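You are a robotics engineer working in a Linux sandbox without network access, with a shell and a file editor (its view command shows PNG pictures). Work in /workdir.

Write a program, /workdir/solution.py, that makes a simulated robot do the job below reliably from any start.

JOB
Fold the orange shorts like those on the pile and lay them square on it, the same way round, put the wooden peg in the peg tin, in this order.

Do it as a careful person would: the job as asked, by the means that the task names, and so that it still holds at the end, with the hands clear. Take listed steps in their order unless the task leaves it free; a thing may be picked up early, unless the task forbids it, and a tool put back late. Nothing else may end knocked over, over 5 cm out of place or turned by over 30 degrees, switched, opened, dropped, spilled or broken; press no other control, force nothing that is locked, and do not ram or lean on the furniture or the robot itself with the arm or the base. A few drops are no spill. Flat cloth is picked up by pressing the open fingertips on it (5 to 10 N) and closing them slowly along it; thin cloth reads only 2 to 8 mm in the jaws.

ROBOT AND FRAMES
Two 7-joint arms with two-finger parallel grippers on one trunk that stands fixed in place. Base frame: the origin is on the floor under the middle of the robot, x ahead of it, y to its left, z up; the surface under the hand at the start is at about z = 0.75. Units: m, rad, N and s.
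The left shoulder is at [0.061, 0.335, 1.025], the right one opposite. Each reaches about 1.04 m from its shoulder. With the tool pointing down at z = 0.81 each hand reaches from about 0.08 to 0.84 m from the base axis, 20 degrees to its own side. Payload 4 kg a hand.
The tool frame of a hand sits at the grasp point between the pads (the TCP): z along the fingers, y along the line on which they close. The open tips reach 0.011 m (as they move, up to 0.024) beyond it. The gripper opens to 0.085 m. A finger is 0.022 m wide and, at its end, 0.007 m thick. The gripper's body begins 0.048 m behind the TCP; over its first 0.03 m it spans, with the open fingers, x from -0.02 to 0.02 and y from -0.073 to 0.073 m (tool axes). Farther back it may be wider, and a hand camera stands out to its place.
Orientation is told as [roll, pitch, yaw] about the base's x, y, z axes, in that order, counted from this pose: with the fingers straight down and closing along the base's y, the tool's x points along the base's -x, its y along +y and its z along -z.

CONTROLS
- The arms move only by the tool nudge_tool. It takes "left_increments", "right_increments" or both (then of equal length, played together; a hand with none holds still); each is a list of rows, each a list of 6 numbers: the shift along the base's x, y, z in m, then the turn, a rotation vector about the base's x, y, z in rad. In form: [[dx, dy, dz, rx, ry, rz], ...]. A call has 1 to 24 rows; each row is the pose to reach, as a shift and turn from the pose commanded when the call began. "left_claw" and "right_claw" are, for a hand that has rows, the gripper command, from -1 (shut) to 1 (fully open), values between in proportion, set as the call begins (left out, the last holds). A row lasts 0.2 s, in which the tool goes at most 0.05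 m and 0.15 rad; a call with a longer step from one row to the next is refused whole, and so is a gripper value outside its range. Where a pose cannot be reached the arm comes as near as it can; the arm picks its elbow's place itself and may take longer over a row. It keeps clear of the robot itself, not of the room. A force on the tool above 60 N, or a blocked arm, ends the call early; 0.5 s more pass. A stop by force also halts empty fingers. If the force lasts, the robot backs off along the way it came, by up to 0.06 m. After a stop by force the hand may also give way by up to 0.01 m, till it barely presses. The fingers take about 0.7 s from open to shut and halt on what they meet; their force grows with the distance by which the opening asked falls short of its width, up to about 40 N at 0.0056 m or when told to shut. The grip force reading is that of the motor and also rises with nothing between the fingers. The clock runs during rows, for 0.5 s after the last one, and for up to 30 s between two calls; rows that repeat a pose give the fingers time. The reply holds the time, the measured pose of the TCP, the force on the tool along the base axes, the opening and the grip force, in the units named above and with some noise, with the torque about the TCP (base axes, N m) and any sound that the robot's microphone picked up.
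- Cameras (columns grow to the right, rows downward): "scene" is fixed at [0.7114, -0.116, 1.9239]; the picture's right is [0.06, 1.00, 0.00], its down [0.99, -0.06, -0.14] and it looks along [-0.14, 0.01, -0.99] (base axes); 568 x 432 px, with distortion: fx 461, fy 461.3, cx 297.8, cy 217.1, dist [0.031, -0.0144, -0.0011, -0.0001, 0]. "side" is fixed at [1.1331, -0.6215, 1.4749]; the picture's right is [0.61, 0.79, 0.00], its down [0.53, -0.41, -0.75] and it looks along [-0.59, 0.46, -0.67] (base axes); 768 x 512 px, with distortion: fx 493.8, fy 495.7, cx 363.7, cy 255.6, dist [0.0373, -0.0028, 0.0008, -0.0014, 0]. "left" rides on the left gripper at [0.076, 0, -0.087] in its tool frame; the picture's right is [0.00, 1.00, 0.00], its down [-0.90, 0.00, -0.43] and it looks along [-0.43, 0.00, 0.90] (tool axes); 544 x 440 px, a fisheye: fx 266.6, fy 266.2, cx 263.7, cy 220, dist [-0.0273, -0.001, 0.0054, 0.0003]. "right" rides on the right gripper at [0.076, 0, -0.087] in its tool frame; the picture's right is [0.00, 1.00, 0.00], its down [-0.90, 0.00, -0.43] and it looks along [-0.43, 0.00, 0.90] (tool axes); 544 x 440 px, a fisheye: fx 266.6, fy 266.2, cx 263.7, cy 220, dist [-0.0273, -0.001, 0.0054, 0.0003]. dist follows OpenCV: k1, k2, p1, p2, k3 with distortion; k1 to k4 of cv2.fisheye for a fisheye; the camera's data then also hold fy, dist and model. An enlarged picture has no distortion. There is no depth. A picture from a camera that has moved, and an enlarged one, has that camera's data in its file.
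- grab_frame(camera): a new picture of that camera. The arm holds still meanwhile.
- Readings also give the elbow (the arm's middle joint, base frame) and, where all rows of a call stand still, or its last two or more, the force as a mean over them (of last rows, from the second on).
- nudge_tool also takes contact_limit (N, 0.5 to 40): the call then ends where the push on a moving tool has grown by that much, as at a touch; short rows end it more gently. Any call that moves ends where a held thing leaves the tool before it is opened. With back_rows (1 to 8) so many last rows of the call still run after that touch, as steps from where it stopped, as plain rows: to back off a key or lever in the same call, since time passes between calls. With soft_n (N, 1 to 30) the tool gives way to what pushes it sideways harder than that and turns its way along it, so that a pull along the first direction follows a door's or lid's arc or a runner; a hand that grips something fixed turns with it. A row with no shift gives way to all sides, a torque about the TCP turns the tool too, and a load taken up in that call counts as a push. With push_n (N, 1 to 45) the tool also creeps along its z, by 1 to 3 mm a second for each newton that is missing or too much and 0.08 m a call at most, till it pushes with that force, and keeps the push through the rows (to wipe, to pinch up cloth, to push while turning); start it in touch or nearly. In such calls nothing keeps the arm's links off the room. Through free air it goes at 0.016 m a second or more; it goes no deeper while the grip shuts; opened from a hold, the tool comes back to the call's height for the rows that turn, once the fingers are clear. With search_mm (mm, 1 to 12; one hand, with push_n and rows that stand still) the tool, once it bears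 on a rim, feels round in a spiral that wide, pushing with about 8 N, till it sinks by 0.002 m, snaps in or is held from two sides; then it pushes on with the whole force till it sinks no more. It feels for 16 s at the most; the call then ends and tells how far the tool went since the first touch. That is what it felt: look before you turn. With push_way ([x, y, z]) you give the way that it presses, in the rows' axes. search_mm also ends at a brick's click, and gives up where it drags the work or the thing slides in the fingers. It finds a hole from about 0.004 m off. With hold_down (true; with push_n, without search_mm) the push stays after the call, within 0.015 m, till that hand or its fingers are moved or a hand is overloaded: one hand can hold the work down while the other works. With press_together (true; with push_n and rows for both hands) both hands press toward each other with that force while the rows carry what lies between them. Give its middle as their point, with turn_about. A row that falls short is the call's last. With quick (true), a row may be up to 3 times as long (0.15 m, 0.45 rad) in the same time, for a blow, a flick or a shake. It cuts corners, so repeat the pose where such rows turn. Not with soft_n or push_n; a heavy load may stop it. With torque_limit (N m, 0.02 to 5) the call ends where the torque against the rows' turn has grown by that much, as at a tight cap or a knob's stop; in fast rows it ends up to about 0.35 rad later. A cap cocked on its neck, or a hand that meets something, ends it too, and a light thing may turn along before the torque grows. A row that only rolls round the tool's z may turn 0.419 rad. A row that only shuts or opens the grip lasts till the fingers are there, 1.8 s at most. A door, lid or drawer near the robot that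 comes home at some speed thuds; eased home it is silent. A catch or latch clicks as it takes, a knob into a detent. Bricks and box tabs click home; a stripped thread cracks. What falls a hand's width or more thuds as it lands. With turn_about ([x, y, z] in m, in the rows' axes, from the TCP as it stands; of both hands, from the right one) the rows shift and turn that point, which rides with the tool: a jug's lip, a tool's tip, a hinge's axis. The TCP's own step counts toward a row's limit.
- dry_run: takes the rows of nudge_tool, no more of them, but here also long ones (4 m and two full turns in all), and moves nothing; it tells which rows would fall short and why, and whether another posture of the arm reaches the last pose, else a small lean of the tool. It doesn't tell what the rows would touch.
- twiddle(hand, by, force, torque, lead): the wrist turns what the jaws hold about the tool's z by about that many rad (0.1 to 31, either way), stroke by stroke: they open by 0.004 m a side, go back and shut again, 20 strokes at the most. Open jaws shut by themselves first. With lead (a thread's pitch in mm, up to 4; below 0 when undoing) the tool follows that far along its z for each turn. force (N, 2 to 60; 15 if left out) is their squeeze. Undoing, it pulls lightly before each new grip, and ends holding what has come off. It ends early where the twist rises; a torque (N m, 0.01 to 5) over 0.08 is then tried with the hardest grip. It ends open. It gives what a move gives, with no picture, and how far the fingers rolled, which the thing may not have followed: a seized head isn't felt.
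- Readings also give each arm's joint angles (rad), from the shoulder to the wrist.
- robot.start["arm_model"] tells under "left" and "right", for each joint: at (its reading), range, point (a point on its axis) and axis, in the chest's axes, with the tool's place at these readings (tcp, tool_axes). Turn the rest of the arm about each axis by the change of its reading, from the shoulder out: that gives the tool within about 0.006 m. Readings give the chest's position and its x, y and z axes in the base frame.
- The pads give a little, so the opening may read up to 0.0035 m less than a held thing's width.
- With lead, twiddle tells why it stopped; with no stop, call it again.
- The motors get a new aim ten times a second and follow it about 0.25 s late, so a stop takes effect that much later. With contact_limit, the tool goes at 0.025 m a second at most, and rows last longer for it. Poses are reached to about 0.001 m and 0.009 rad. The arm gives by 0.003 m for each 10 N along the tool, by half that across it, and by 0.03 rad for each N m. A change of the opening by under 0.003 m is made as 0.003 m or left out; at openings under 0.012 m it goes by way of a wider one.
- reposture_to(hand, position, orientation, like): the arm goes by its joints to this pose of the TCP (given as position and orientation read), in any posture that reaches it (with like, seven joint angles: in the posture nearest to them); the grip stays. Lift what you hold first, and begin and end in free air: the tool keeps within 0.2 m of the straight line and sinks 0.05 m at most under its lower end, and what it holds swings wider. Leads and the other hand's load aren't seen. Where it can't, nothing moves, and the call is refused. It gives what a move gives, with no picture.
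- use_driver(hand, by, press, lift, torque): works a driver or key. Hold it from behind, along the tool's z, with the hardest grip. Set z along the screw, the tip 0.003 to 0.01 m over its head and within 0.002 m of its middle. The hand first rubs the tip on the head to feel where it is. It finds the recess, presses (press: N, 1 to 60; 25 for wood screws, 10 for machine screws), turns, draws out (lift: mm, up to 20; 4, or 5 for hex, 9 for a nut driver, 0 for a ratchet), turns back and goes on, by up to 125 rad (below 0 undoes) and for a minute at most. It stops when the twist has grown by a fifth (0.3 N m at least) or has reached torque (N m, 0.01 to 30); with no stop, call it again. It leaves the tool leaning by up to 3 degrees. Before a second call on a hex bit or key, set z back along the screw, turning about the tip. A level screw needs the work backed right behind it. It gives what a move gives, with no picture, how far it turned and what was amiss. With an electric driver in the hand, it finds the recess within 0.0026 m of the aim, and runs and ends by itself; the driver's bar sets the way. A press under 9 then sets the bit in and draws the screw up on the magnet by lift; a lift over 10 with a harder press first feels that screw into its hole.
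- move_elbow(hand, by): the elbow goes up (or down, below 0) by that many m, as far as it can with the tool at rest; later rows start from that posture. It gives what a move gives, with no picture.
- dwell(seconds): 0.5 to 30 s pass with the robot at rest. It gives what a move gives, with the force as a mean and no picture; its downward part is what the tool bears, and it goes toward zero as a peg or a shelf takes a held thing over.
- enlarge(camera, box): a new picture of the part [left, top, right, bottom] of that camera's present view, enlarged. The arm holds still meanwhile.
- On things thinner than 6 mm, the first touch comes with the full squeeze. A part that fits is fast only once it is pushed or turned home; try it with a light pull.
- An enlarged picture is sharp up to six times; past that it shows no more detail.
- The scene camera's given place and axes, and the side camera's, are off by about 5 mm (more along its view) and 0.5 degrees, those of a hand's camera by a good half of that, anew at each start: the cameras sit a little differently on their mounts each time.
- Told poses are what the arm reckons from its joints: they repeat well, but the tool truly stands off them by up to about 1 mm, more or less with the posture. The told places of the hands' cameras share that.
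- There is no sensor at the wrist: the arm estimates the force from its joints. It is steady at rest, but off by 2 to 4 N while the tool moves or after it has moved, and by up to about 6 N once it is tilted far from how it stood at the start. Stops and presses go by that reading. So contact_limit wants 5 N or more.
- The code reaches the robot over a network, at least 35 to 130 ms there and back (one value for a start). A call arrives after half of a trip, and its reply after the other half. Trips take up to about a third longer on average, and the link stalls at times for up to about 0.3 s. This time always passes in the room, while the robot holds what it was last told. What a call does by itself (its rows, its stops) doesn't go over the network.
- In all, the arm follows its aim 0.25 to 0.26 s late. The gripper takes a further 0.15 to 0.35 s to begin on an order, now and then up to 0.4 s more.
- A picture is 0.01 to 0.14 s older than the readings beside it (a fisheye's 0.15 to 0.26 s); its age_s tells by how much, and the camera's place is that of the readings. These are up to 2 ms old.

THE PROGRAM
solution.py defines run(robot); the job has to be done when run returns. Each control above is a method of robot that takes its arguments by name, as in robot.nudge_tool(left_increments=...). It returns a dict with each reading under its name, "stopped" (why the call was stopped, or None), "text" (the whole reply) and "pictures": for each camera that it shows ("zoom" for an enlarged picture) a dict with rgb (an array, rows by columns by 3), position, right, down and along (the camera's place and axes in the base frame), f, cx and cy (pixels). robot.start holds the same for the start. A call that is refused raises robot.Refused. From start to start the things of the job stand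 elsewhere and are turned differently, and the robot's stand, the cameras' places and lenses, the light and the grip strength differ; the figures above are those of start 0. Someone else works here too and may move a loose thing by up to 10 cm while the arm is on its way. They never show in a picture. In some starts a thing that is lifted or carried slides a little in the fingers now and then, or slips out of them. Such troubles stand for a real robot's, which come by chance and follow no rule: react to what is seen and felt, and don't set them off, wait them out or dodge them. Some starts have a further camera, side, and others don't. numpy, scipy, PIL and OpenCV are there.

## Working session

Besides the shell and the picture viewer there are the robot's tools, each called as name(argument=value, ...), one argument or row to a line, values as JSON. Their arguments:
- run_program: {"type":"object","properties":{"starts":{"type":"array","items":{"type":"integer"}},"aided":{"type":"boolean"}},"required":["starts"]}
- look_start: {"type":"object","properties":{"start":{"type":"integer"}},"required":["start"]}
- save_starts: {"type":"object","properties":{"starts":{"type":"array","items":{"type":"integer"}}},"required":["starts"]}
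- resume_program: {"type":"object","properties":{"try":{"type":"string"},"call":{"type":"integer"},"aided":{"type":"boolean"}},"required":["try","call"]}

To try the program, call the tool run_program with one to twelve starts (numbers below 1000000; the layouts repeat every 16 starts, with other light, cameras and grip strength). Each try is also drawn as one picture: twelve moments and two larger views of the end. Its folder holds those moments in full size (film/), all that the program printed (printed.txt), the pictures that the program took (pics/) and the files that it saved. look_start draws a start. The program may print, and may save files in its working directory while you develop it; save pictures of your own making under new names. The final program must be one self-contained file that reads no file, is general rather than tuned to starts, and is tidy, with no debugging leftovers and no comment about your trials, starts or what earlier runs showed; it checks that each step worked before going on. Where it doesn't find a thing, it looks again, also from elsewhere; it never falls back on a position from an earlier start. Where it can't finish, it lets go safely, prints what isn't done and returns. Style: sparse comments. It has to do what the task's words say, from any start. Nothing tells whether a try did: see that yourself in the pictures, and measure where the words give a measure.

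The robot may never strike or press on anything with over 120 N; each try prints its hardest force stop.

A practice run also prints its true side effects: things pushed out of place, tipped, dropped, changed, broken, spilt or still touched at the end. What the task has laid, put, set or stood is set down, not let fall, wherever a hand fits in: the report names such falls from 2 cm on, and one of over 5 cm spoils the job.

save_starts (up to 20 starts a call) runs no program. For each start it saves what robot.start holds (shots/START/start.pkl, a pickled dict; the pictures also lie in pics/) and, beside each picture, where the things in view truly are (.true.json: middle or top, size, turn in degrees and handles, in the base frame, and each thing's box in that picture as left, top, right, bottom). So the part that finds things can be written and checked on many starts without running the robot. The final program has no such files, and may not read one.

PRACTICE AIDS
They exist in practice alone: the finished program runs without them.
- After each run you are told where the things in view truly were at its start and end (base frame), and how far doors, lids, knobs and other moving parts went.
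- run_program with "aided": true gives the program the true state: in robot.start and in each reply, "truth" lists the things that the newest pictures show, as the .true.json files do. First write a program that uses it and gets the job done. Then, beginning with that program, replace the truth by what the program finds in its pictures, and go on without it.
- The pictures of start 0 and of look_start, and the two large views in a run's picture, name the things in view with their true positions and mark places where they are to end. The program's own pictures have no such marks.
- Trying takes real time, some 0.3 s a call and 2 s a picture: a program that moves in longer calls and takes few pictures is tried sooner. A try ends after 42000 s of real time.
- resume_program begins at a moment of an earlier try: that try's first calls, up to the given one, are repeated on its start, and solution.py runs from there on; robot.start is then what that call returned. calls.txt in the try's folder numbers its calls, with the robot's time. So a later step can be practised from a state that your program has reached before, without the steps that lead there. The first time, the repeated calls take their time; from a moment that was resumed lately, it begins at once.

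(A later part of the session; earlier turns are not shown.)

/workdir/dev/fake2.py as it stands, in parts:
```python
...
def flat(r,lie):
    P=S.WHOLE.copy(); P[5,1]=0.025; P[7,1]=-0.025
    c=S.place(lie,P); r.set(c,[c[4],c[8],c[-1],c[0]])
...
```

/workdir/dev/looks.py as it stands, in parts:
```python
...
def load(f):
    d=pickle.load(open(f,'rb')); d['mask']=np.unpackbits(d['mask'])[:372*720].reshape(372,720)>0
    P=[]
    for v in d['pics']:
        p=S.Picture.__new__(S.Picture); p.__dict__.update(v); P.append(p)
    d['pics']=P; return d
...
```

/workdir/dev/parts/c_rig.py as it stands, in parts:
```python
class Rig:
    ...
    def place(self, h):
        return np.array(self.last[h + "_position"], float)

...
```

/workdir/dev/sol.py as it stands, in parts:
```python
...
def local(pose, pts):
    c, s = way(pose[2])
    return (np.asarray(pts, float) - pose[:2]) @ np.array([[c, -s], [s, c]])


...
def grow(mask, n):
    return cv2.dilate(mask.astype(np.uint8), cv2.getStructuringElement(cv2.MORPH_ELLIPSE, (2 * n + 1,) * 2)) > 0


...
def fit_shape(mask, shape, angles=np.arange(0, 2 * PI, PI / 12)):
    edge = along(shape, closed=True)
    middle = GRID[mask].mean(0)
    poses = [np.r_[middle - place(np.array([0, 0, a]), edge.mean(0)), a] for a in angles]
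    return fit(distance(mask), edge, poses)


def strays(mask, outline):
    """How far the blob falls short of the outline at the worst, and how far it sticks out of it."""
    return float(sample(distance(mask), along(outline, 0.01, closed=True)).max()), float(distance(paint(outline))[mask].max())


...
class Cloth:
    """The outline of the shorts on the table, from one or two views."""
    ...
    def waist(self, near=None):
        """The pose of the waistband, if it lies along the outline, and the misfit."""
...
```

View /tmp/s.png

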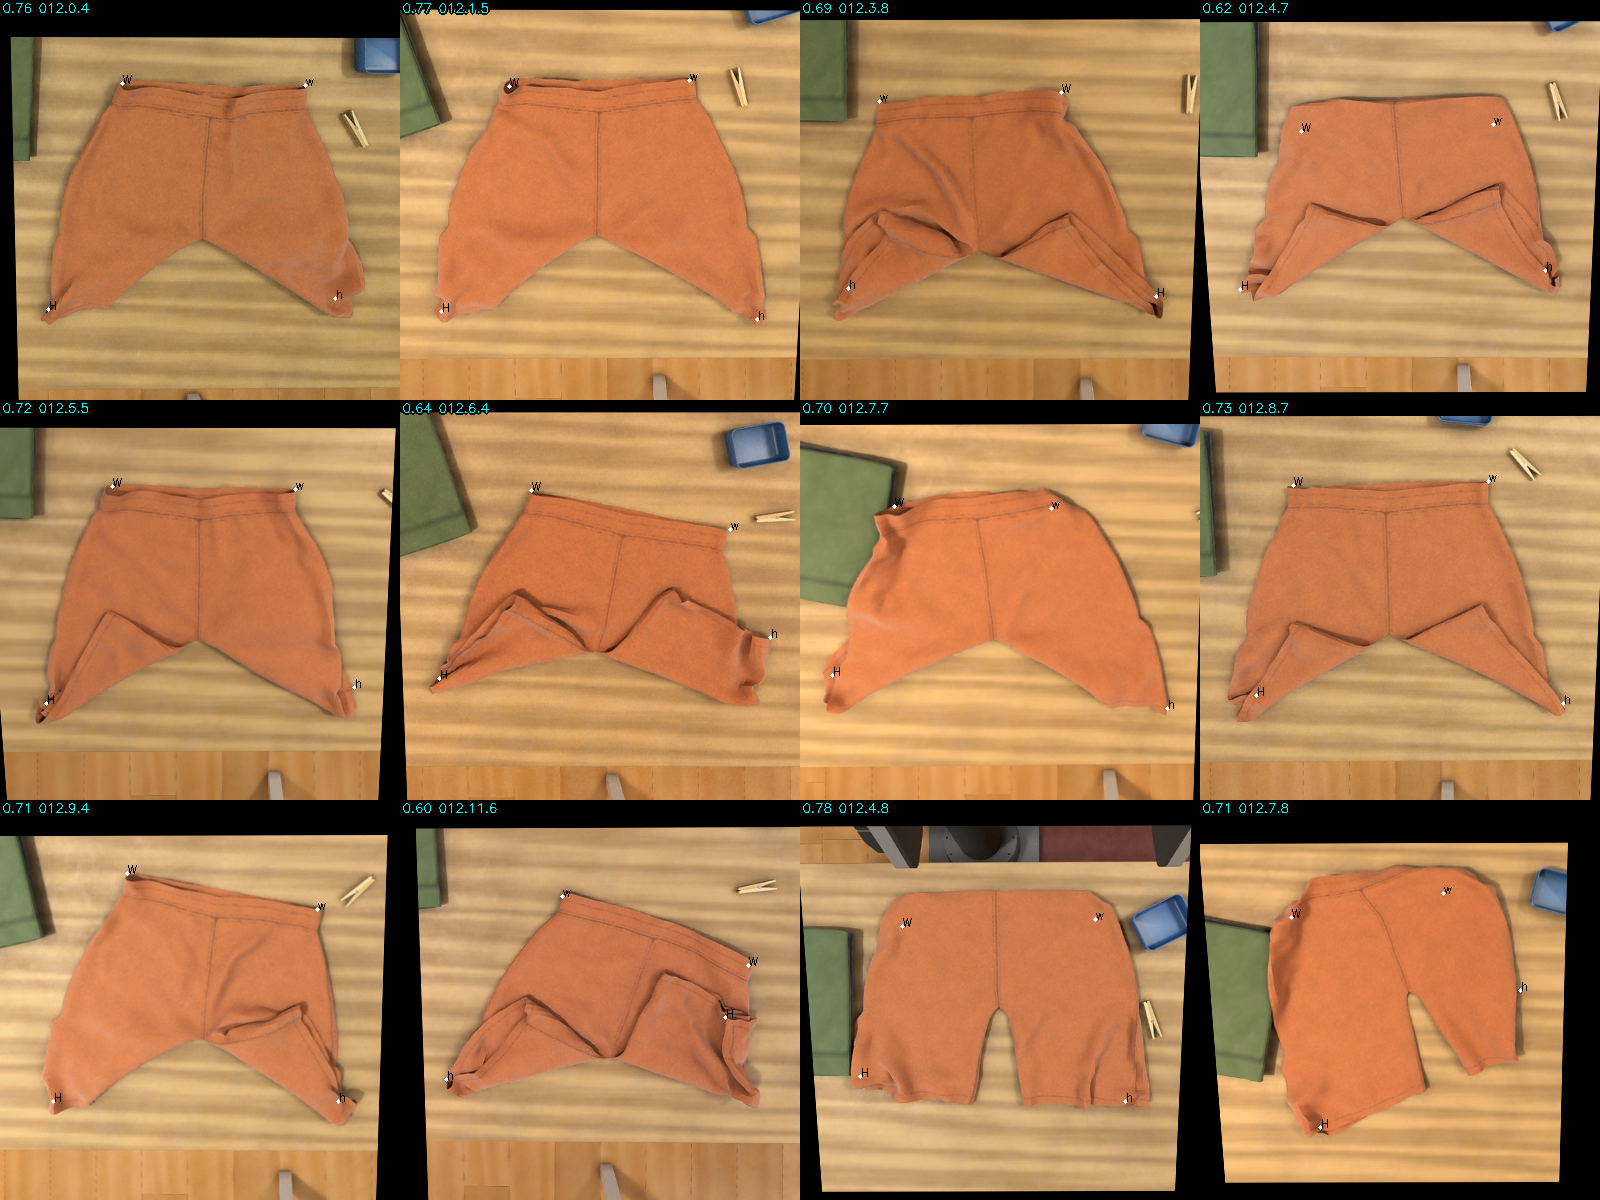

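```bash
cd /workdir; cat > dev/t14.py <<'E'
import sys,glob; sys.path.insert(0,'/workdir/dev')
import numpy as np, sol as S, looks, cv2
im=np.full((700,1500,3),255,np.uint8); cols=[(255,0,0),(0,160,0),(0,0,255),(200,0,200),(0,160,200),(0,0,0)]
def px(uv,x0): return np.int32(np.c_[uv[:,1]*1200+x0,uv[:,0]*1200+50])
for k,a in enumerate('0.5 0.7 9.5 5.6 6.5 8.8'.split()):
    s,n=a.split('.'); d=looks.load(f'/workdir/runs/012_start{s}/look{int(n):02d}.pkl')
    c=S.Cloth([p.flat(z=0.753) for p in d['pics']], S.grow(d['mask'],16)); lie,m=c.waist(d['site'])
    print(a,lie.round(3),round(m,2),'truth',S.local(lie,np.array(d['truth']['own_corners']+[d['truth']['neck']])[:,:2]).round(3).tolist())
    for p in px(S.local(lie,c.rim),450): cv2.circle(im,tuple(map(int,p)),1,cols[k],-1)
cv2.polylines(im,[px(S.WHOLE,450)],True,(120,120,120),1)
for k,a in enumerate('6.6 9.6'.split()):
    s,n=a.split('.'); d=looks.load(f'/workdir/runs/012_start{s}/look{int(n):02d}.pkl')
    c=S.Cloth([p.flat(z=0.755) for p in d['pics']], S.grow(d['mask'],16)); lie,m=S.fit_shape(c.mask,S.HALF,[-2.1])
    print(a,lie.round(3),round(m,2),S.strays(c.mask,S.place(lie,S.HALF)),'truth',S.local(lie,np.array(d['truth']['own_corners']+[d['truth']['neck']])[:,:2]).round(3).tolist())
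    for p in px(S.local(lie,c.rim),1000): cv2.circle(im,tuple(map(int,p)),1,cols[k],-1)
cv2.polylines(im,[px(S.HALF,1000)],True,(120,120,120),1)
for u in np.arange(0,0.51,0.05): cv2.line(im,(0,int(u*1200+50)),(1500,int(u*1200+50)),(225,225,225))
cv2.imwrite('/tmp/s.png',im)
E
python3 dev/t14.py
```

```text
0.5 [ 0.318 -0.018 -0.008] 0.19 truth [[0.465, -0.28], [0.455, 0.27], [0.005, 0.194], [0.012, -0.176], [-0.001, 0.003]]
0.7 [ 0.311 -0.013 -0.02 ] 0.2 truth [[0.464, -0.263], [0.447, 0.281], [0.004, 0.188], [0.015, -0.179], [-0.004, -0.003]]
9.5 [ 0.341  0.054 -0.   ] 0.08 truth [[0.459, -0.29], [0.44, 0.269], [0.001, 0.189], [0.005, -0.196], [-0.001, -0.004]]
5.6 [ 0.344  0.106 -0.002] 0.15 truth [[0.458, -0.249], [0.461, 0.299], [-0.001, 0.176], [0.002, -0.162], [0.004, -0.005]]
6.5 [ 0.427 -0.09   0.074] 0.11 truth [[0.434, -0.238], [0.461, 0.268], [0.005, 0.193], [0.002, -0.186], [-0.004, 0.002]]
8.8 [ 0.431  0.11  -0.177] 0.14 truth [[0.463, -0.23], [0.458, 0.234], [0.002, 0.173], [-0.0, -0.172], [-0.0, -0.001]]
6.6 [ 0.7    0.272 -2.246] 0.12 (0.014283196069300175, 0.0042422497645020485) truth [[0.453, 0.255], [0.461, 0.292], [0.012, 0.184], [0.014, 0.161], [0.012, -0.003]]
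9.6 [ 0.615  0.363 -2.098] 0.16 (0.04223470017313957, 0.00624999962747097) truth [[0.44, 0.309], [0.465, 0.279], [0.02, 0.189], [0.021, 0.169], [0.017, 0.01]]
```

View /tmp/s.png

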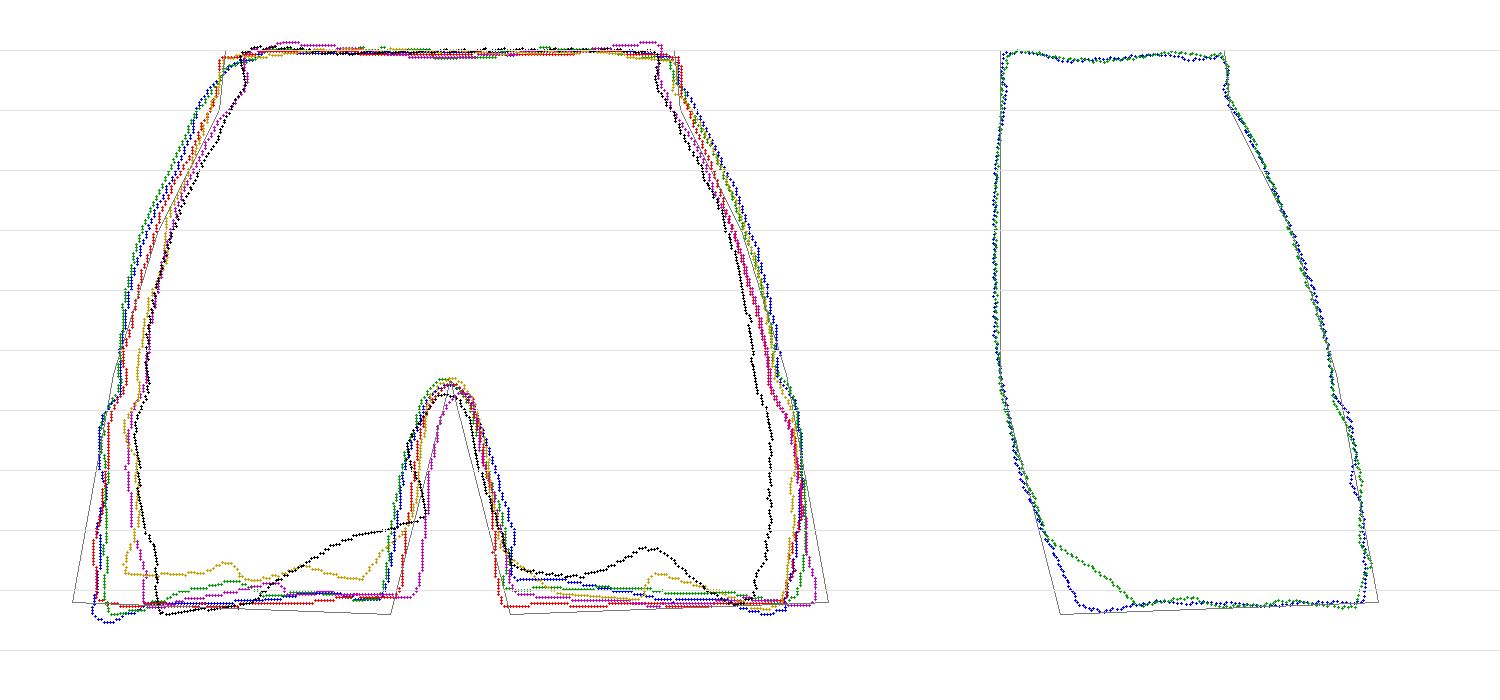

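```bash
cd /workdir; cat > dev/t15.py <<'E'
import sys,glob,json; sys.path.insert(0,'/workdir/dev')
import numpy as np, sol as S, cv2
ims=[]
for run in sorted(glob.glob('/workdir/runs/009_*')+glob.glob('/workdir/runs/012_*')):
    f=sorted(glob.glob(run+'/pics/*_zoom.png'))[-1]; im=cv2.resize(cv2.imread(f),(200,200),interpolation=cv2.INTER_AREA); cv2.putText(im,run[14:],(2,12),0,0.4,(0,0,0),1); ims.append(im)
cv2.imwrite('/tmp/s.png',np.vstack([np.hstack(ims[i:i+8]) for i in range(0,24,8)]))
E
python3 dev/t15.py; cat runs/012_start9/pics/006_zoom.json; grep -h "^TIN\|^PEG " runs/012_start{0,1,2,5,6,7}/log.txt | grep -v HELD
```

```text
{"position": [0.4808, 0.3492, 1.2996], "right": [-0.0034, -1.0, -0.0001], "down": [-0.9711, 0.0033, 0.2384], "along": [-0.2384, 0.0009, -0.9711], "f": 236.2, "cx": 272.3, "cy": 400.6, "age_s": 0.245}TIN [0.435 0.337] 0.1 0.075 90
PEG [0.576 0.288] 27 [38, 4, 37, 4]
TIN [0.435 0.338] 0.102 0.077 89
PEG [0.576 0.29 ] 30 [41, 4]
TIN [0.34  0.452] 0.107 0.08 107
PEG [0.503 0.397] 15 [46, 49]
TIN [0.34  0.451] 0.105 0.08 107
PEG [0.504 0.396] 18 [42]
TIN [0.325 0.298] 0.101 0.079 124
PEG [0.523 0.346] 135 [32, 33]
TIN [0.323 0.297] 0.102 0.079 123
PEG [0.522 0.347] 135 [33]
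TIN [0.305 0.417] 0.1 0.08 67
PEG [0.545 0.493] 54 [50]
TIN [0.303 0.42 ] 0.102 0.078 66
PEG [0.543 0.494] 53 [47]
TIN [0.455 0.228] 0.103 0.077 101
PEG [0.59  0.278] 94 [32, 35, 4]
TIN [0.454 0.227] 0.101 0.077 100
PEG [0.589 0.267] 93 [30, 4]
TIN [0.418 0.376] 0.102 0.077 75
PEG [0.578 0.463] 117 [31, 4]
TIN [0.417 0.376] 0.102 0.078 76
PEG [0.577 0.464] 117 [30]
```

View /tmp/s.png

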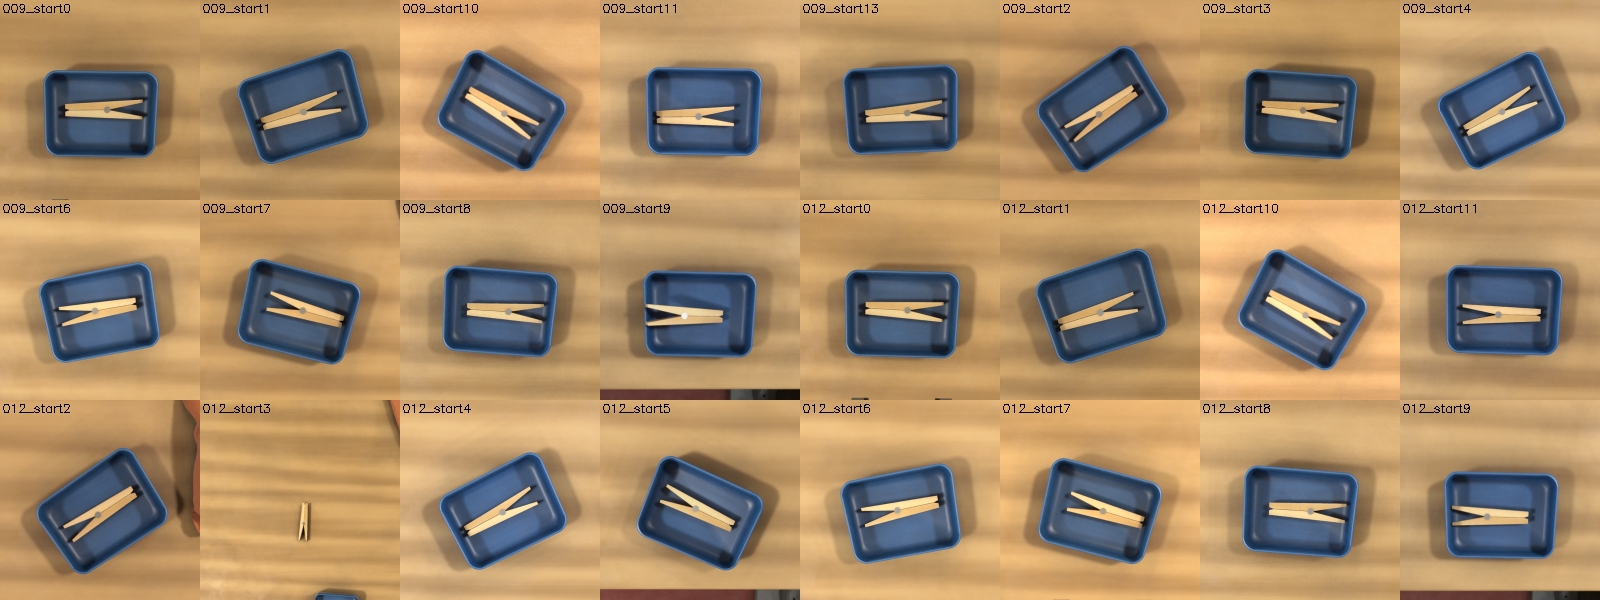

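```bash
cd /workdir && ls dev dev/parts && wc -l dev/parts/* && cat dev/parts/a_geom.py dev/parts/b_see.py
```

```text
dev:
__pycache__
base.py
big.py
build.py
crop.py
dry.py
fake.py
fake2.py
kin.py
looks.py
parts
parts_009
sheet.py
sol.py
solution_009.py
t1.py
t10.py
t11.py
t12.py
t13.py
t14.py
t15.py
t2.py
t3.py
t4.py
t5.py
t6.py
t7.py
t8.py
t9.py
zo.py

dev/parts:
a_geom.py
b_see.py
c_rig.py
d_job.py
x_dev.py
  222 dev/parts/a_geom.py
  235 dev/parts/b_see.py
  105 dev/parts/c_rig.py
  489 dev/parts/d_job.py
    8 dev/parts/x_dev.py
 1059 total
"""Spread the orange shorts, fold them like those on the pile, lay them on it, and put the peg in the tin."""
import time  #D
import pickle  #D
import cv2
import numpy as np
from scipy.ndimage import map_coordinates
from scipy.spatial.transform import Rotation

PI = np.pi
HANDS = ("left", "right")
SIDE = {"left": 1.0, "right": -1.0}
OTHER = {"left": "right", "right": "left"}
DOWN = np.diag([-1.0, 1.0, -1.0])
UP = np.array([0.0, 0.0, 1.0])
TABLE = 0.75
UPPER, FORE, PALM = 0.4207, 0.3144, 0.3095
LIMIT = np.array([3.054, 2.199, 3.054, 2.53, 3.054, 2.042, 3.054])
SHOULDER = {h: np.array([0.06, 0.33 * SIDE[h], 1.025]) for h in HANDS}

# The flat shorts: u runs from the waistband to the hems, v across; one half is waist, hip, hem, inseam, crotch.
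HALF = np.array([[0, 0], [0, 0.187], [0.05, 0.192], [0.15, 0.243], [0.27, 0.28], [0.46, 0.315], [0.47, 0.05], [0.275, 0]])
WHOLE = np.vstack([HALF[1:], HALF[-2:0:-1] * [1, -1]])
WAIST, HEM, INSEAM = HALF[1], HALF[5], HALF[6]
CROSS_FOLD = 0.272
RIDGE = {"left": 0.03, "right": 0.25}
# Folded shorts: origin where the two folds meet, first axis along the lengthwise fold to the waistband.
FOLDED = np.array([[0.003, 0], [0.268, 0], [0.263, -0.188], [0.225, -0.191], [0.195, -0.21], [0.193, -0.283],
                   [0.181, -0.298], [0.03, -0.282], [-0.003, -0.265]])
PILE_TOP = TABLE + 0.032

RES = 0.0025
ORIGIN = np.array([0.18, -0.9])
GRID = ORIGIN + RES * np.stack(np.meshgrid(np.arange(372), np.arange(720), indexing="ij"), -1)


class Trouble(Exception):
    """A step did not go as planned."""


def log(*a):  #D
    with open("log.txt", "a") as f:  #D
        print(*a, file=f)  #D
#D
#D
def rotv(v):
    return Rotation.from_rotvec(v).as_matrix()


def turn_between(a, b):
    return Rotation.from_matrix(b @ a.T).as_rotvec()


def norm(v):
    return float(np.linalg.norm(v))


def lacking(have, want):
    return np.maximum(want - have, 0) ** 2


def unit(v):
    return np.asarray(v, float) / max(norm(v), 1e-9)


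def wrap(a):
    return (a + PI) % (2 * PI) - PI


def heading(v):
    return float(np.arctan2(v[1], v[0]))


def way(a):
    return np.array([np.cos(a), np.sin(a)])


def at(p, z):
    return np.array([p[0], p[1], z])


def place(pose, pts):
    """Points given in the frame pose = (x, y, angle), in the base frame."""
    c, s = way(pose[2])
    return np.asarray(pts, float) @ np.array([[c, s], [-s, c]]) + pose[:2]


def local(pose, pts):
    c, s = way(pose[2])
    return (np.asarray(pts, float) - pose[:2]) @ np.array([[c, -s], [s, c]])


def along(line, step=0.015, closed=False):
    line = np.vstack([line, line[:1]]) if closed else np.asarray(line)
    s = np.r_[0, np.cumsum(np.linalg.norm(np.diff(line, axis=0), axis=1))]
    t = np.linspace(0, s[-1], int(s[-1] / step) + 2)
    return np.stack([np.interp(t, s, c) for c in line.T], 1)


def frame(q):
    """Axes of a tool at the pose q = (x, y, z, yaw, lean toward x, lean toward y)."""
    return rotv([q[5], -q[4], 0]) @ rotv([0, 0, q[3]]) @ DOWN


def pose(p, z, yaw=PI, lean=(0, 0)):
    return np.r_[p[0], p[1], z, yaw, lean]


def raised(q, dz):
    return q + [0, 0, dz, 0, 0, 0]


def shifted(q, xy):
    return q + np.r_[xy[:2], 0, 0, 0, 0]


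def natural_yaw(hand, p):
    return PI + heading(np.asarray(p)[:2] - SHOULDER[hand][:2])


def tip_length(gap):
    return float(np.sqrt(0.0572 ** 2 - (gap / 2 - 0.006) ** 2) - 0.0329)


def zyz(m):
    return (np.arctan2(m[:, 1, 2], m[:, 0, 2]), np.arccos(np.clip(m[:, 2, 2], -1, 1)),
            np.arctan2(m[:, 2, 1], -m[:, 2, 0]))


def wrist(q):
    return q[:3] - PALM * frame(q)[:, 2]


def posture(hand, goal):
    """Room left to the joint limits, joint angles and elbow of an arm whose tool is at goal."""
    s, r = SIDE[hand], frame(goal)
    w = wrist(goal) - SHOULDER[hand]
    slack = (UPPER + FORE - 0.008 - norm(w)) * 8
    d = np.clip(norm(w), 0.12, UPPER + FORE - 0.002)
    u = unit(w)
    q4 = np.arccos((d * d - UPPER ** 2 - FORE ** 2) / (2 * UPPER * FORE))
    a = np.arccos((d * d + UPPER ** 2 - FORE ** 2) / (2 * UPPER * d))
    up = unit(np.array([-0.3, 0, 1]) - u * (u @ [-0.3, 0, 1]))
    psi = np.linspace(-1.2, 1.2, 25)
    e = np.cos(psi)[:, None] * up + np.sin(psi)[:, None] * np.cross(u, up)
    z = np.cos(a) * u + np.sin(a) * e
    y = np.cross(e, u)
    upper = np.stack([np.cross(y, z), y, z], 2)
    a1, q2, a3 = zyz(upper)
    a5, q6, a7 = zyz((upper @ rotv([0, q4, 0])).transpose(0, 2, 1) @ r @ np.diag([-1.0, -1, 1]))
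    q = np.stack([-s * a1, q2, s * a3, q4 + 0 * q2, s * a5, q6, s * a7], 1)
    flip = q.copy()
    flip[:, 4], flip[:, 5], flip[:, 6] = wrap(q[:, 4] + PI), -q6, wrap(q[:, 6] + PI)
    q = np.where((np.abs(q[:, 4]) > 2.2)[:, None], flip, q)
    room = np.minimum((LIMIT - np.abs(q)).min(1), slack)
    k = np.argmax(np.minimum(room, 0.4) - 0.1 * psi ** 2)
    return room[k], q[k], SHOULDER[hand] + UPPER * z[k]


def room_at(hand, q):
    beyond = norm(wrist(q) - SHOULDER[hand]) - UPPER - FORE
    return -0.064 - 8 * beyond if beyond > 0 else posture(hand, q)[0]


def ease(hand, q):
    """q, leant toward or away from the shoulder by as little as makes it reachable."""
    out = q[:2] - SHOULDER[hand][:2]
    leans = np.arange(0, 1.6, 0.06) if norm(wrist(q) - SHOULDER[hand]) > 0.33 else -np.arange(0, 0.9, 0.06)
    best = None
    for a in leans:
        leant = q + np.r_[0, 0, 0, 0, a * unit(out)]
        room = room_at(hand, leant)
        if room >= 0.09:
            return leant
        if best is None or room > best[0]:
            best = room, leant
    return best[1]


def arm_gap(poses):
    """Least distance between the middle lines of the two arms."""
    a, b = (along([SHOULDER[h], posture(h, q)[2], wrist(q), q[:3]], 0.03) for h, q in poses.items())
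    return np.linalg.norm(a[:, None] - b, axis=2).min()


def apart(poses):
    """The poses, eased, with the tools leant by as little as keeps the two arms clear of each other."""
    poses = {h: ease(h, q) for h, q in poses.items()}
    while len(poses) == 2 and arm_gap(poses) < 0.18:
        leant = [(h, q + np.r_[0, 0, 0, 0, 0.1 * way(a)]) for h, q in poses.items() for a in np.arange(8) * PI / 4]
        best = max(({**poses, h: q} for h, q in leant if room_at(h, q) > 0.07), key=arm_gap, default=poses)
        if arm_gap(best) < arm_gap(poses) + 0.004:
            break
        poses = best
    return poses


def touching(p, z, yaw, lean, gap):
    """The pose whose fingertips, level and gap apart, touch the height z around p."""
    reach, side = tip_length(gap), np.sign(lean)
    back = reach * np.sin(lean) - 0.005 * side * min(1.0, abs(lean) / 0.3)
    return pose(p - back * way(yaw), z + reach * np.cos(lean) + 0.011 * abs(np.sin(lean)), yaw, lean * way(yaw))


def roomiest(spots, yaws, z, gaps):
    """Poses for both hands to touch their spots, leant so that the arms are clear of each other."""
    options = []
    for h in HANDS:
        poses = [touching(spots[h], z, yaws[h], lean, gaps[h]) for lean in np.arange(-0.9, 0.91, 0.1)]
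        options.append([q for q in poses if min(room_at(h, q), room_at(h, raised(q, 0.03))) > 0.09])
    pairs = [dict(left=a, right=b) for a in options[0] for b in options[1]]
    if not pairs:
        raise Trouble("the cloth is out of reach")
    return max(pairs, key=lambda g: min(arm_gap(g), 0.2) - 0.04 * sum(norm(q[4:]) ** 2 for q in g.values()))


def least_lean(hand, p, z, yaw, gap, most=0.7):
    side = np.sign(way(yaw) @ (p - SHOULDER[hand][:2]))
    for lean in np.arange(0, most + 0.01, 0.05):
        q = touching(p, z, yaw, side * lean, gap)
        if room_at(hand, raised(q, 0.04)) > 0.09 and room_at(hand, q) > 0.09:
            return q
    return None


class Picture:
    def __init__(self, pic):
        self.rgb = np.asarray(pic["rgb"])
        self.p = np.array(pic["position"], float)
        self.r = np.array([pic["right"], pic["down"], pic["along"]], float)
        self.f = np.array([pic["f"], pic.get("fy", pic["f"])], float)
        self.c = np.array([pic["cx"], pic["cy"]], float)

    def flat(self, xy=GRID, z=TABLE):
        """The picture laid on the plane z, and where it shows that plane rather than the fingers."""
        v = ((np.dstack([xy, np.full(xy.shape[:2], z)]) - self.p) @ self.r.T).astype(np.float32)
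        tan = v[..., :2] / np.maximum(v[..., 2:], 1e-3)
        uv = (tan * self.f + self.c).astype(np.float32)
        step = np.linalg.norm(xy[0, 1] - xy[0, 0]) * self.f[0] / (self.p[2] - z)
        rgb = cv2.GaussianBlur(self.rgb, (0, 0), 0.35 * step) if step > 1.5 else self.rgb
        rgb = cv2.remap(rgb, uv[..., 0], uv[..., 1], cv2.INTER_LINEAR)
        inside = ((uv > 1) & (uv < np.array(self.rgb.shape[1::-1]) - 2)).all(-1)
        across, down = np.abs(tan[..., 0]), tan[..., 1]
        fingers = (down > 0.7) | (down > 0.12) & (across > 0.27) & (across < 0.45 + 1.1 * down)
        return rgb, inside & ~fingers


def grow(mask, n):
    return cv2.dilate(mask.astype(np.uint8), cv2.getStructuringElement(cv2.MORPH_ELLIPSE, (2 * n + 1,) * 2)) > 0


def shrink(mask, n):
    return ~grow(~mask, n)


def blobs(mask):
    n, labels, stats, _ = cv2.connectedComponentsWithStats(mask.astype(np.uint8))
    return [labels == k + 1 for k in np.argsort(-stats[1:, 4])[:12]]


def solid(mask):
    """The largest blob, with its small holes filled."""
    if not mask.any():
        return mask
    mask = blobs(mask)[0]
    for hole in blobs(~mask)[1:]:
        if hole.sum() * RES ** 2 < 0.001:
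            mask |= hole
    return mask


def chroma(rgb):
    c = np.log(cv2.GaussianBlur(rgb.astype(np.float32), (0, 0), 0.6) + 4)
    return c[..., 0] - c[..., 1], c[..., 1] - c[..., 2], c[..., 1]


def tint(rgb):
    """Colour against that of the table's wood: log red/green and log green/blue."""
    rg, gb, light = chroma(rgb)
    wood = (light > 4.4) & (gb > 0.15) & (gb < 0.6) & (rg > 0.02) & (rg < 0.33) & (rgb[..., 0] < 253)
    if wood.sum() < 200:
        return rg - 0.2, gb - 0.38
    return rg - np.median(rg[wood]), gb - np.median(gb[wood])


def is_orange(rgb):
    rg, gb = tint(rgb)
    return (rg - 0.6 * gb > 0.11) & (rg > 0.09) & (gb > -0.14) & (rgb[..., 0] > 35)


def is_green(rgb):
    rg, gb = tint(rgb)
    return (rg < -0.17) & (gb > -0.2) & (rgb[..., 1] > 30)


def is_blue(rgb):
    rg, gb = tint(rgb)
    return (rg + gb < -0.85) & (rgb[..., 2] > 40)


def agreed(views, test):
    """Where the colour test holds in every view that shows the place."""
    yes, no = np.zeros((2,) + GRID.shape[:2], bool)
    for rgb, valid in views:
        mask = test(rgb)
        yes |= mask & valid
        no |= ~mask & valid
    return grow(shrink(yes & ~no, 1), 1)


def cell(pts):
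    return (np.asarray(pts) - ORIGIN) / RES


def paint(outline):
    mask = np.zeros(GRID.shape[:2], np.uint8)
    return cv2.fillPoly(mask, [np.round(cell(outline)[:, ::-1] * 16).astype(np.int32)], 1, shift=4) > 0


def distance(mask):
    """Signed distance to the mask's edge in m, below 0 inside it."""
    inner, outer = (cv2.distanceTransform(m.astype(np.uint8), cv2.DIST_L2, 5) for m in (mask, ~mask))
    return RES * np.where(mask, 0.5 - inner, outer - 0.5)


def sample(field, pts):
    return map_coordinates(field, np.moveaxis(cell(pts), -1, 0), order=1, mode="nearest")


def placed(poses, pts):
    c, s = np.cos(poses[:, 2:]), np.sin(poses[:, 2:])
    return np.stack([poses[:, :1] + c * pts[:, 0] - s * pts[:, 1], poses[:, 1:2] + s * pts[:, 0] + c * pts[:, 1]], -1)


def fit(dist, edge, poses, inner=None, scale=0.01):
    """The pose that best lays the edge points on a blob's edge (and the inner ones inside it), and its misfit, 0 to 1."""
    poses = np.array(poses, float)
    pts = edge if inner is None else np.vstack([edge, inner])
    free = np.arange(len(pts)) >= len(edge)
    slopes = np.gradient(cv2.GaussianBlur(dist, (0, 0), 1.5), RES)
    for s in np.geomspace(4 * scale, scale, 14):
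        p = placed(poses, pts)
        r = sample(dist, p)
        gx, gy = (sample(g, p) for g in slopes)
        arm = p - poses[:, None, :2]
        jac = np.stack([gx, gy, gy * arm[..., 0] - gx * arm[..., 1]], -1)
        w = np.where(free & (r < 0), 0, 1 / (1 + (r / s) ** 2) ** 2)
        normal = np.einsum("npi,np,npj->nij", jac, w, jac) + np.diag([0.05, 0.05, 0.005])
        poses -= np.linalg.solve(normal, np.einsum("npi,np->ni", jac, w * r)[..., None])[..., 0]
    r = sample(dist, placed(poses, pts))
    r = np.where(free, np.maximum(r, 0), r)
    misfit = (r * r / (r * r + scale * scale)).sum(1) / len(edge)
    k = np.argmin(misfit)
    return np.r_[poses[k, :2], wrap(poses[k, 2])], float(misfit[k])


def fit_shape(mask, shape, angles=np.arange(0, 2 * PI, PI / 12)):
    edge = along(shape, closed=True)
    middle = GRID[mask].mean(0)
    poses = [np.r_[middle - place(np.array([0, 0, a]), edge.mean(0)), a] for a in angles]
    return fit(distance(mask), edge, poses)


def strays(mask, outline):
    """How far the blob falls short of the outline at the worst, and how far it sticks out of it."""
    return float(sample(distance(mask), along(outline, 0.01, closed=True)).max()), float(distance(paint(outline))[mask].max())


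class Tip:
    """A corner of the cloth's outline; cover is the share of a disc around it that the cloth fills."""

    def __init__(self, p, inward, cover):
        self.p, self.inward, self.cover = p, inward, cover
        self.kind = None


def tips(mask, radius=0.04):
    n = int(radius / RES)
    i, j = np.mgrid[-n:n + 1, -n:n + 1]
    disc = (i * i + j * j <= n * n).astype(np.float32)
    disc /= disc.sum()
    rim = max(cv2.findContours(mask.astype(np.uint8), cv2.RETR_EXTERNAL, cv2.CHAIN_APPROX_NONE)[0], key=len)[:, 0]
    rim = rim[:, 1], rim[:, 0]
    cover, di, dj = (cv2.filter2D(mask.astype(np.float32), -1, disc * np.float32(w))[rim] for w in (1, i, j))
    found = []
    for k in np.argsort(cover):
        if cover[k] > 0.47:
            break
        if all(norm(GRID[rim][k] - t.p) > radius for t in found):
            found.append(Tip(GRID[rim][k], unit([di[k], dj[k]]), float(cover[k])))
    return found


class Cloth:
    """The outline of the shorts on the table, from one or two views."""

    def __init__(self, views, within=None):
        seen = [is_orange(rgb) & valid for rgb, valid in views]
        anywhere = np.any(seen, 0) if within is None else np.any(seen, 0) & within
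        dists = [distance(solid(grow(shrink(anywhere & (own | ~valid), 1), 1))) for own, (_, valid) in zip(seen, views)]
        self.dist = np.maximum(np.mean(dists, 0), np.max(dists, 0) - 0.005)
        self.mask = solid(self.dist < 0)
        self.area = self.mask.sum() * RES ** 2
        if self.area < 0.01:
            raise Trouble("the shorts are not in view")
        self.rim = GRID[self.mask & ~shrink(self.mask, 1)]
        self.middle = GRID[self.mask].mean(0)
        self.tips = tips(self.mask)

    def corner(self, near, outward, radius=0.06):
        """The point of the outline around near that juts out farthest."""
        gaps = np.linalg.norm(self.rim - near, axis=1)
        rim = self.rim[gaps <= max(radius, gaps.min())]
        return Tip(rim[np.argmax(rim @ outward)], -outward, 0.25)

    def waist(self, near=None):
        """The pose of the waistband, if it lies along the outline, and the misfit."""
        starts = [np.r_[(a.p + b.p) / 2, heading(a.p - b.p) - PI / 2] for a in self.tips for b in self.tips
                  if 0.24 < norm(a.p - b.p) < 0.44]
        if near is not None:
            starts = [near + [0, dy, da] for dy in (-0.04, 0, 0.04) for da in (-0.15, 0.15)]
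        if not starts:
            return None, 1.0
        edge = along([[0.16, 0.232], WAIST, WAIST * [1, -1], [0.16, -0.232]])
        inner = [[u, v] for u in (0.06, 0.14, 0.22) for v in (-0.16, -0.08, 0, 0.08, 0.16)] + [[0.3, -0.2], [0.3, 0.2]]
        return fit(self.dist, edge, starts, np.array(inner), 0.014)


def box_of(pts):
    """Middle, length, width and direction of the tightest rectangle around the points."""
    middle, (a, b), angle = cv2.minAreaRect(np.float32(pts * 1000))
    return np.array(middle) / 1000, max(a, b) / 1000, min(a, b) / 1000, np.radians(angle) + (PI / 2 if a < b else 0)


def patch(middle, half, res):
    steps = np.arange(-half, half, res)
    return middle[:2] + np.stack(np.meshgrid(steps, steps, indexing="ij"), -1)


def peg_shapes(picture, middle, half):
    """Peg-sized spots of sharp detail on the soft grain of the wood: (score, middle, direction), best first."""
    xy = patch(middle, half, 0.001)
    rgb, valid = picture.flat(xy, TABLE + 0.007)
    dark = rgb[..., 0] < 0.7 * np.median(rgb[..., 0][valid])
    valid &= ~grow(shrink(is_orange(rgb) | is_blue(rgb) | is_green(rgb) & dark, 4), 14)
    light = np.log(rgb[..., 1].astype(np.float32) + 10)
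    sharp = np.abs(cv2.GaussianBlur(light, (0, 0), 0.8) - cv2.GaussianBlur(light, (0, 0), 2.0))
    sharp = cv2.GaussianBlur(sharp, (0, 0), 2.0) * shrink(valid, 6)
    if not sharp.any():
        return []
    floor = np.median(sharp[sharp > 0])
    found = []
    for blob in blobs(shrink(grow(sharp > 3 * floor, 3), 3)):
        core = blob & (sharp > 0.4 * np.percentile(sharp[blob], 95))
        centre, length, width, angle = box_of(xy[core])
        if 0.055 < length < 0.1 and 0.008 < width < 0.04:
            found.append((float(sharp[core].mean() / floor), centre, angle))
    return sorted(found, key=lambda f: -f[0])
```

```bash
cd /workdir && cat dev/parts/c_rig.py
```

```text
class Rig:
    """The arms, grippers and hand cameras."""

    def __init__(self, robot):
        self.robot = robot
        self.last = robot.start
        self.truth = None  #D

    def place(self, h):
        return np.array(self.last[h + "_position"], float)

    def axes(self, h):
        return Rotation.from_euler("xyz", self.last[h + "_orientation"]).as_matrix() @ DOWN

    def pose(self, h):
        p, r = self.place(h), self.axes(h)
        lean = unit(r[:2, 2]) * np.arccos(np.clip(-r[2, 2], -1, 1))
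        upright = rotv([-lean[1], lean[0], 0]) @ r @ DOWN
        middle = natural_yaw(h, p)
        return np.r_[p, middle + wrap(heading(upright[:, 0]) - middle), lean]

    def width(self, h):
        return self.last[h + "_gripper_width"]

    def rows(self, h, path):
        p0, r0 = self.place(h), self.axes(h)
        p, r, rows = p0, r0, []
        for q in path:
            shift, turn = q[:3] - p, turn_between(r, frame(q))
            p = p + shift * min(1.0, 0.049 / max(norm(shift), 1e-9))
            r = rotv(turn * min(1.0, 0.147 / max(norm(turn), 1e-9))) @ r
            rows.append([float(v) for v in np.r_[p - p0, turn_between(r0, r)]])
        return rows

    def play(self, paths, gaps=None, **options):
        """Runs the paths, a pose a row; gaps are the openings to set as they begin."""
        count = len(next(iter(paths.values())))
        calls = -(-count // 24)
        for k in range(calls):
            part = {h: path[k * count // calls:(k + 1) * count // calls] for h, path in paths.items()}
            args = {h + "_increments": self.rows(h, path) for h, path in part.items()}
            if gaps and k == 0:
                args.update({h + "_claw": float(np.clip(g / 0.0425 - 1, -1, 1)) for h, g in gaps.items()})
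            t0 = time.time()  #D
            self.last = self.robot.nudge_tool(**args, **options)
            self.note("n%d %s" % (len(part[next(iter(part))]), "".join(o[0] for o in options)), t0)  #D
            if self.last["stopped"]:
                if "contact_limit" in options and "left the tool" not in self.last["stopped"]:
                    return True
                raise Trouble(self.last["stopped"])
            if not options and any(norm(self.place(h) - path[-1][:3]) > 0.03 for h, path in part.items()):
                raise Trouble("a hand fell short")
        return False

    def go(self, goals, speed=0.045, gaps=None, rest=0, **options):
        """Moves through the poses, leaning the tools where reach asks for it. True if a touch ended it."""
        ways = {h: np.atleast_2d(g) for h, g in goals.items()}
        paths = {h: [] for h in ways}
        now = {h: self.pose(h) for h in ways}
        for k in range(len(next(iter(ways.values())))):
            n = 1 + int(max(max(norm(w[k, :3] - now[h][:3]) / 0.1, abs(w[k, 3] - now[h][3]) / 0.5) for h, w in ways.items()))
            knots = [{h: now[h] + t * (w[k] - now[h]) for h, w in ways.items()} for t in np.arange(1, n + 1) / n]
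            knots = [now] + [{h: ease(h, q) for h, q in poses.items()} if options else apart(poses) for poses in knots]
            knots = {h: np.array([poses[h] for poses in knots]) for h in ways}
            effort = np.max([[max(norm(b[:3] - a[:3]) / speed, norm(turn_between(frame(a), frame(b))) / 0.135, 1e-3)
                              for a, b in zip(q, q[1:])] for q in knots.values()], axis=0)
            marks = np.r_[0, np.cumsum(effort)]
            steps = np.linspace(0, marks[-1], int(np.ceil(marks[-1] - 0.05)) + 1 + (marks[-1] <= 0.05))[1:]
            for h, q in knots.items():
                paths[h] += list(np.stack([np.interp(steps, marks, c) for c in q.T], 1))
                now[h] = q[-1]
        return self.play({h: path + [now[h]] * rest for h, path in paths.items()}, gaps, **options)

    def stay(self, gaps, rows=1, **options):
        self.play({h: [self.pose(h)] * rows for h in gaps}, gaps, **options)

    def repose(self, h, q):
        t0 = time.time()  #D
        self.last = self.robot.reposture_to(
            hand=h, position=[float(v) for v in q[:3]], like=[float(v) for v in posture(h, q)[1]],
            orientation=[float(v) for v in Rotation.from_matrix(frame(q) @ DOWN).as_euler("xyz")])
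        self.note("repose", t0)  #D

    def zoom(self, h, pts=None, margin=0.03, z=TABLE):
        """An enlarged picture of the points on the table, or of all that the hand's camera has ahead of it."""
        box = [90, 0, 437, 300]
        if pts is not None:
            pts = np.atleast_2d(pts)[:, :2]
            pts = np.vstack([pts + margin * way(a) for a in np.arange(4) * PI / 2])
            v = (np.c_[pts, np.full(len(pts), z)] - self.place(h)) @ self.axes(h) - [0.076, 0, -0.087]
            v = v @ np.array([[0, 1, 0], [-0.9, 0, -0.43], [-0.43, 0, 0.9]]).T
            off = np.linalg.norm(v[:, :2], axis=1, keepdims=True) + 1e-9
            angle = np.arctan2(off, v[:, 2:])
            uv = 266.5 * v[:, :2] / off * angle * (1 - 0.027 * angle ** 2) + [263.7, 220]
            low = np.clip(uv.min(0), 0, [500, 396])
            box = np.r_[low, np.clip(uv.max(0), low + 40, [543, 439])]
        reply = self.robot.enlarge(camera=h, box=[int(b) for b in box])
        self.truth = next((t for t in reply.get("truth") or [] if "own_corners" in t), self.truth)  #D
        return Picture(reply["pictures"]["zoom"])
#D
    def note(self, what, t0):  #D
        extra = [l[:150] for l in self.last["text"].split("\n") if l and not l.startswith(("clock", "left_", "right_", "chest")) and "joints allow" not in l and "mean force" not in l]  #D
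        log("  %s %.0fs t%.1f" % (what, time.time() - t0, self.last["clock"]), *["%s %s w%.1f F%.0f q%.1f,%.1f" % (h[0], " ".join("%.3f" % v for v in self.place(h)), 1000 * self.width(h), norm(self.last[h + "_ft_force"]), *self.last[h + "_joint angles"][:2]) for h in HANDS], *extra)  #D
```

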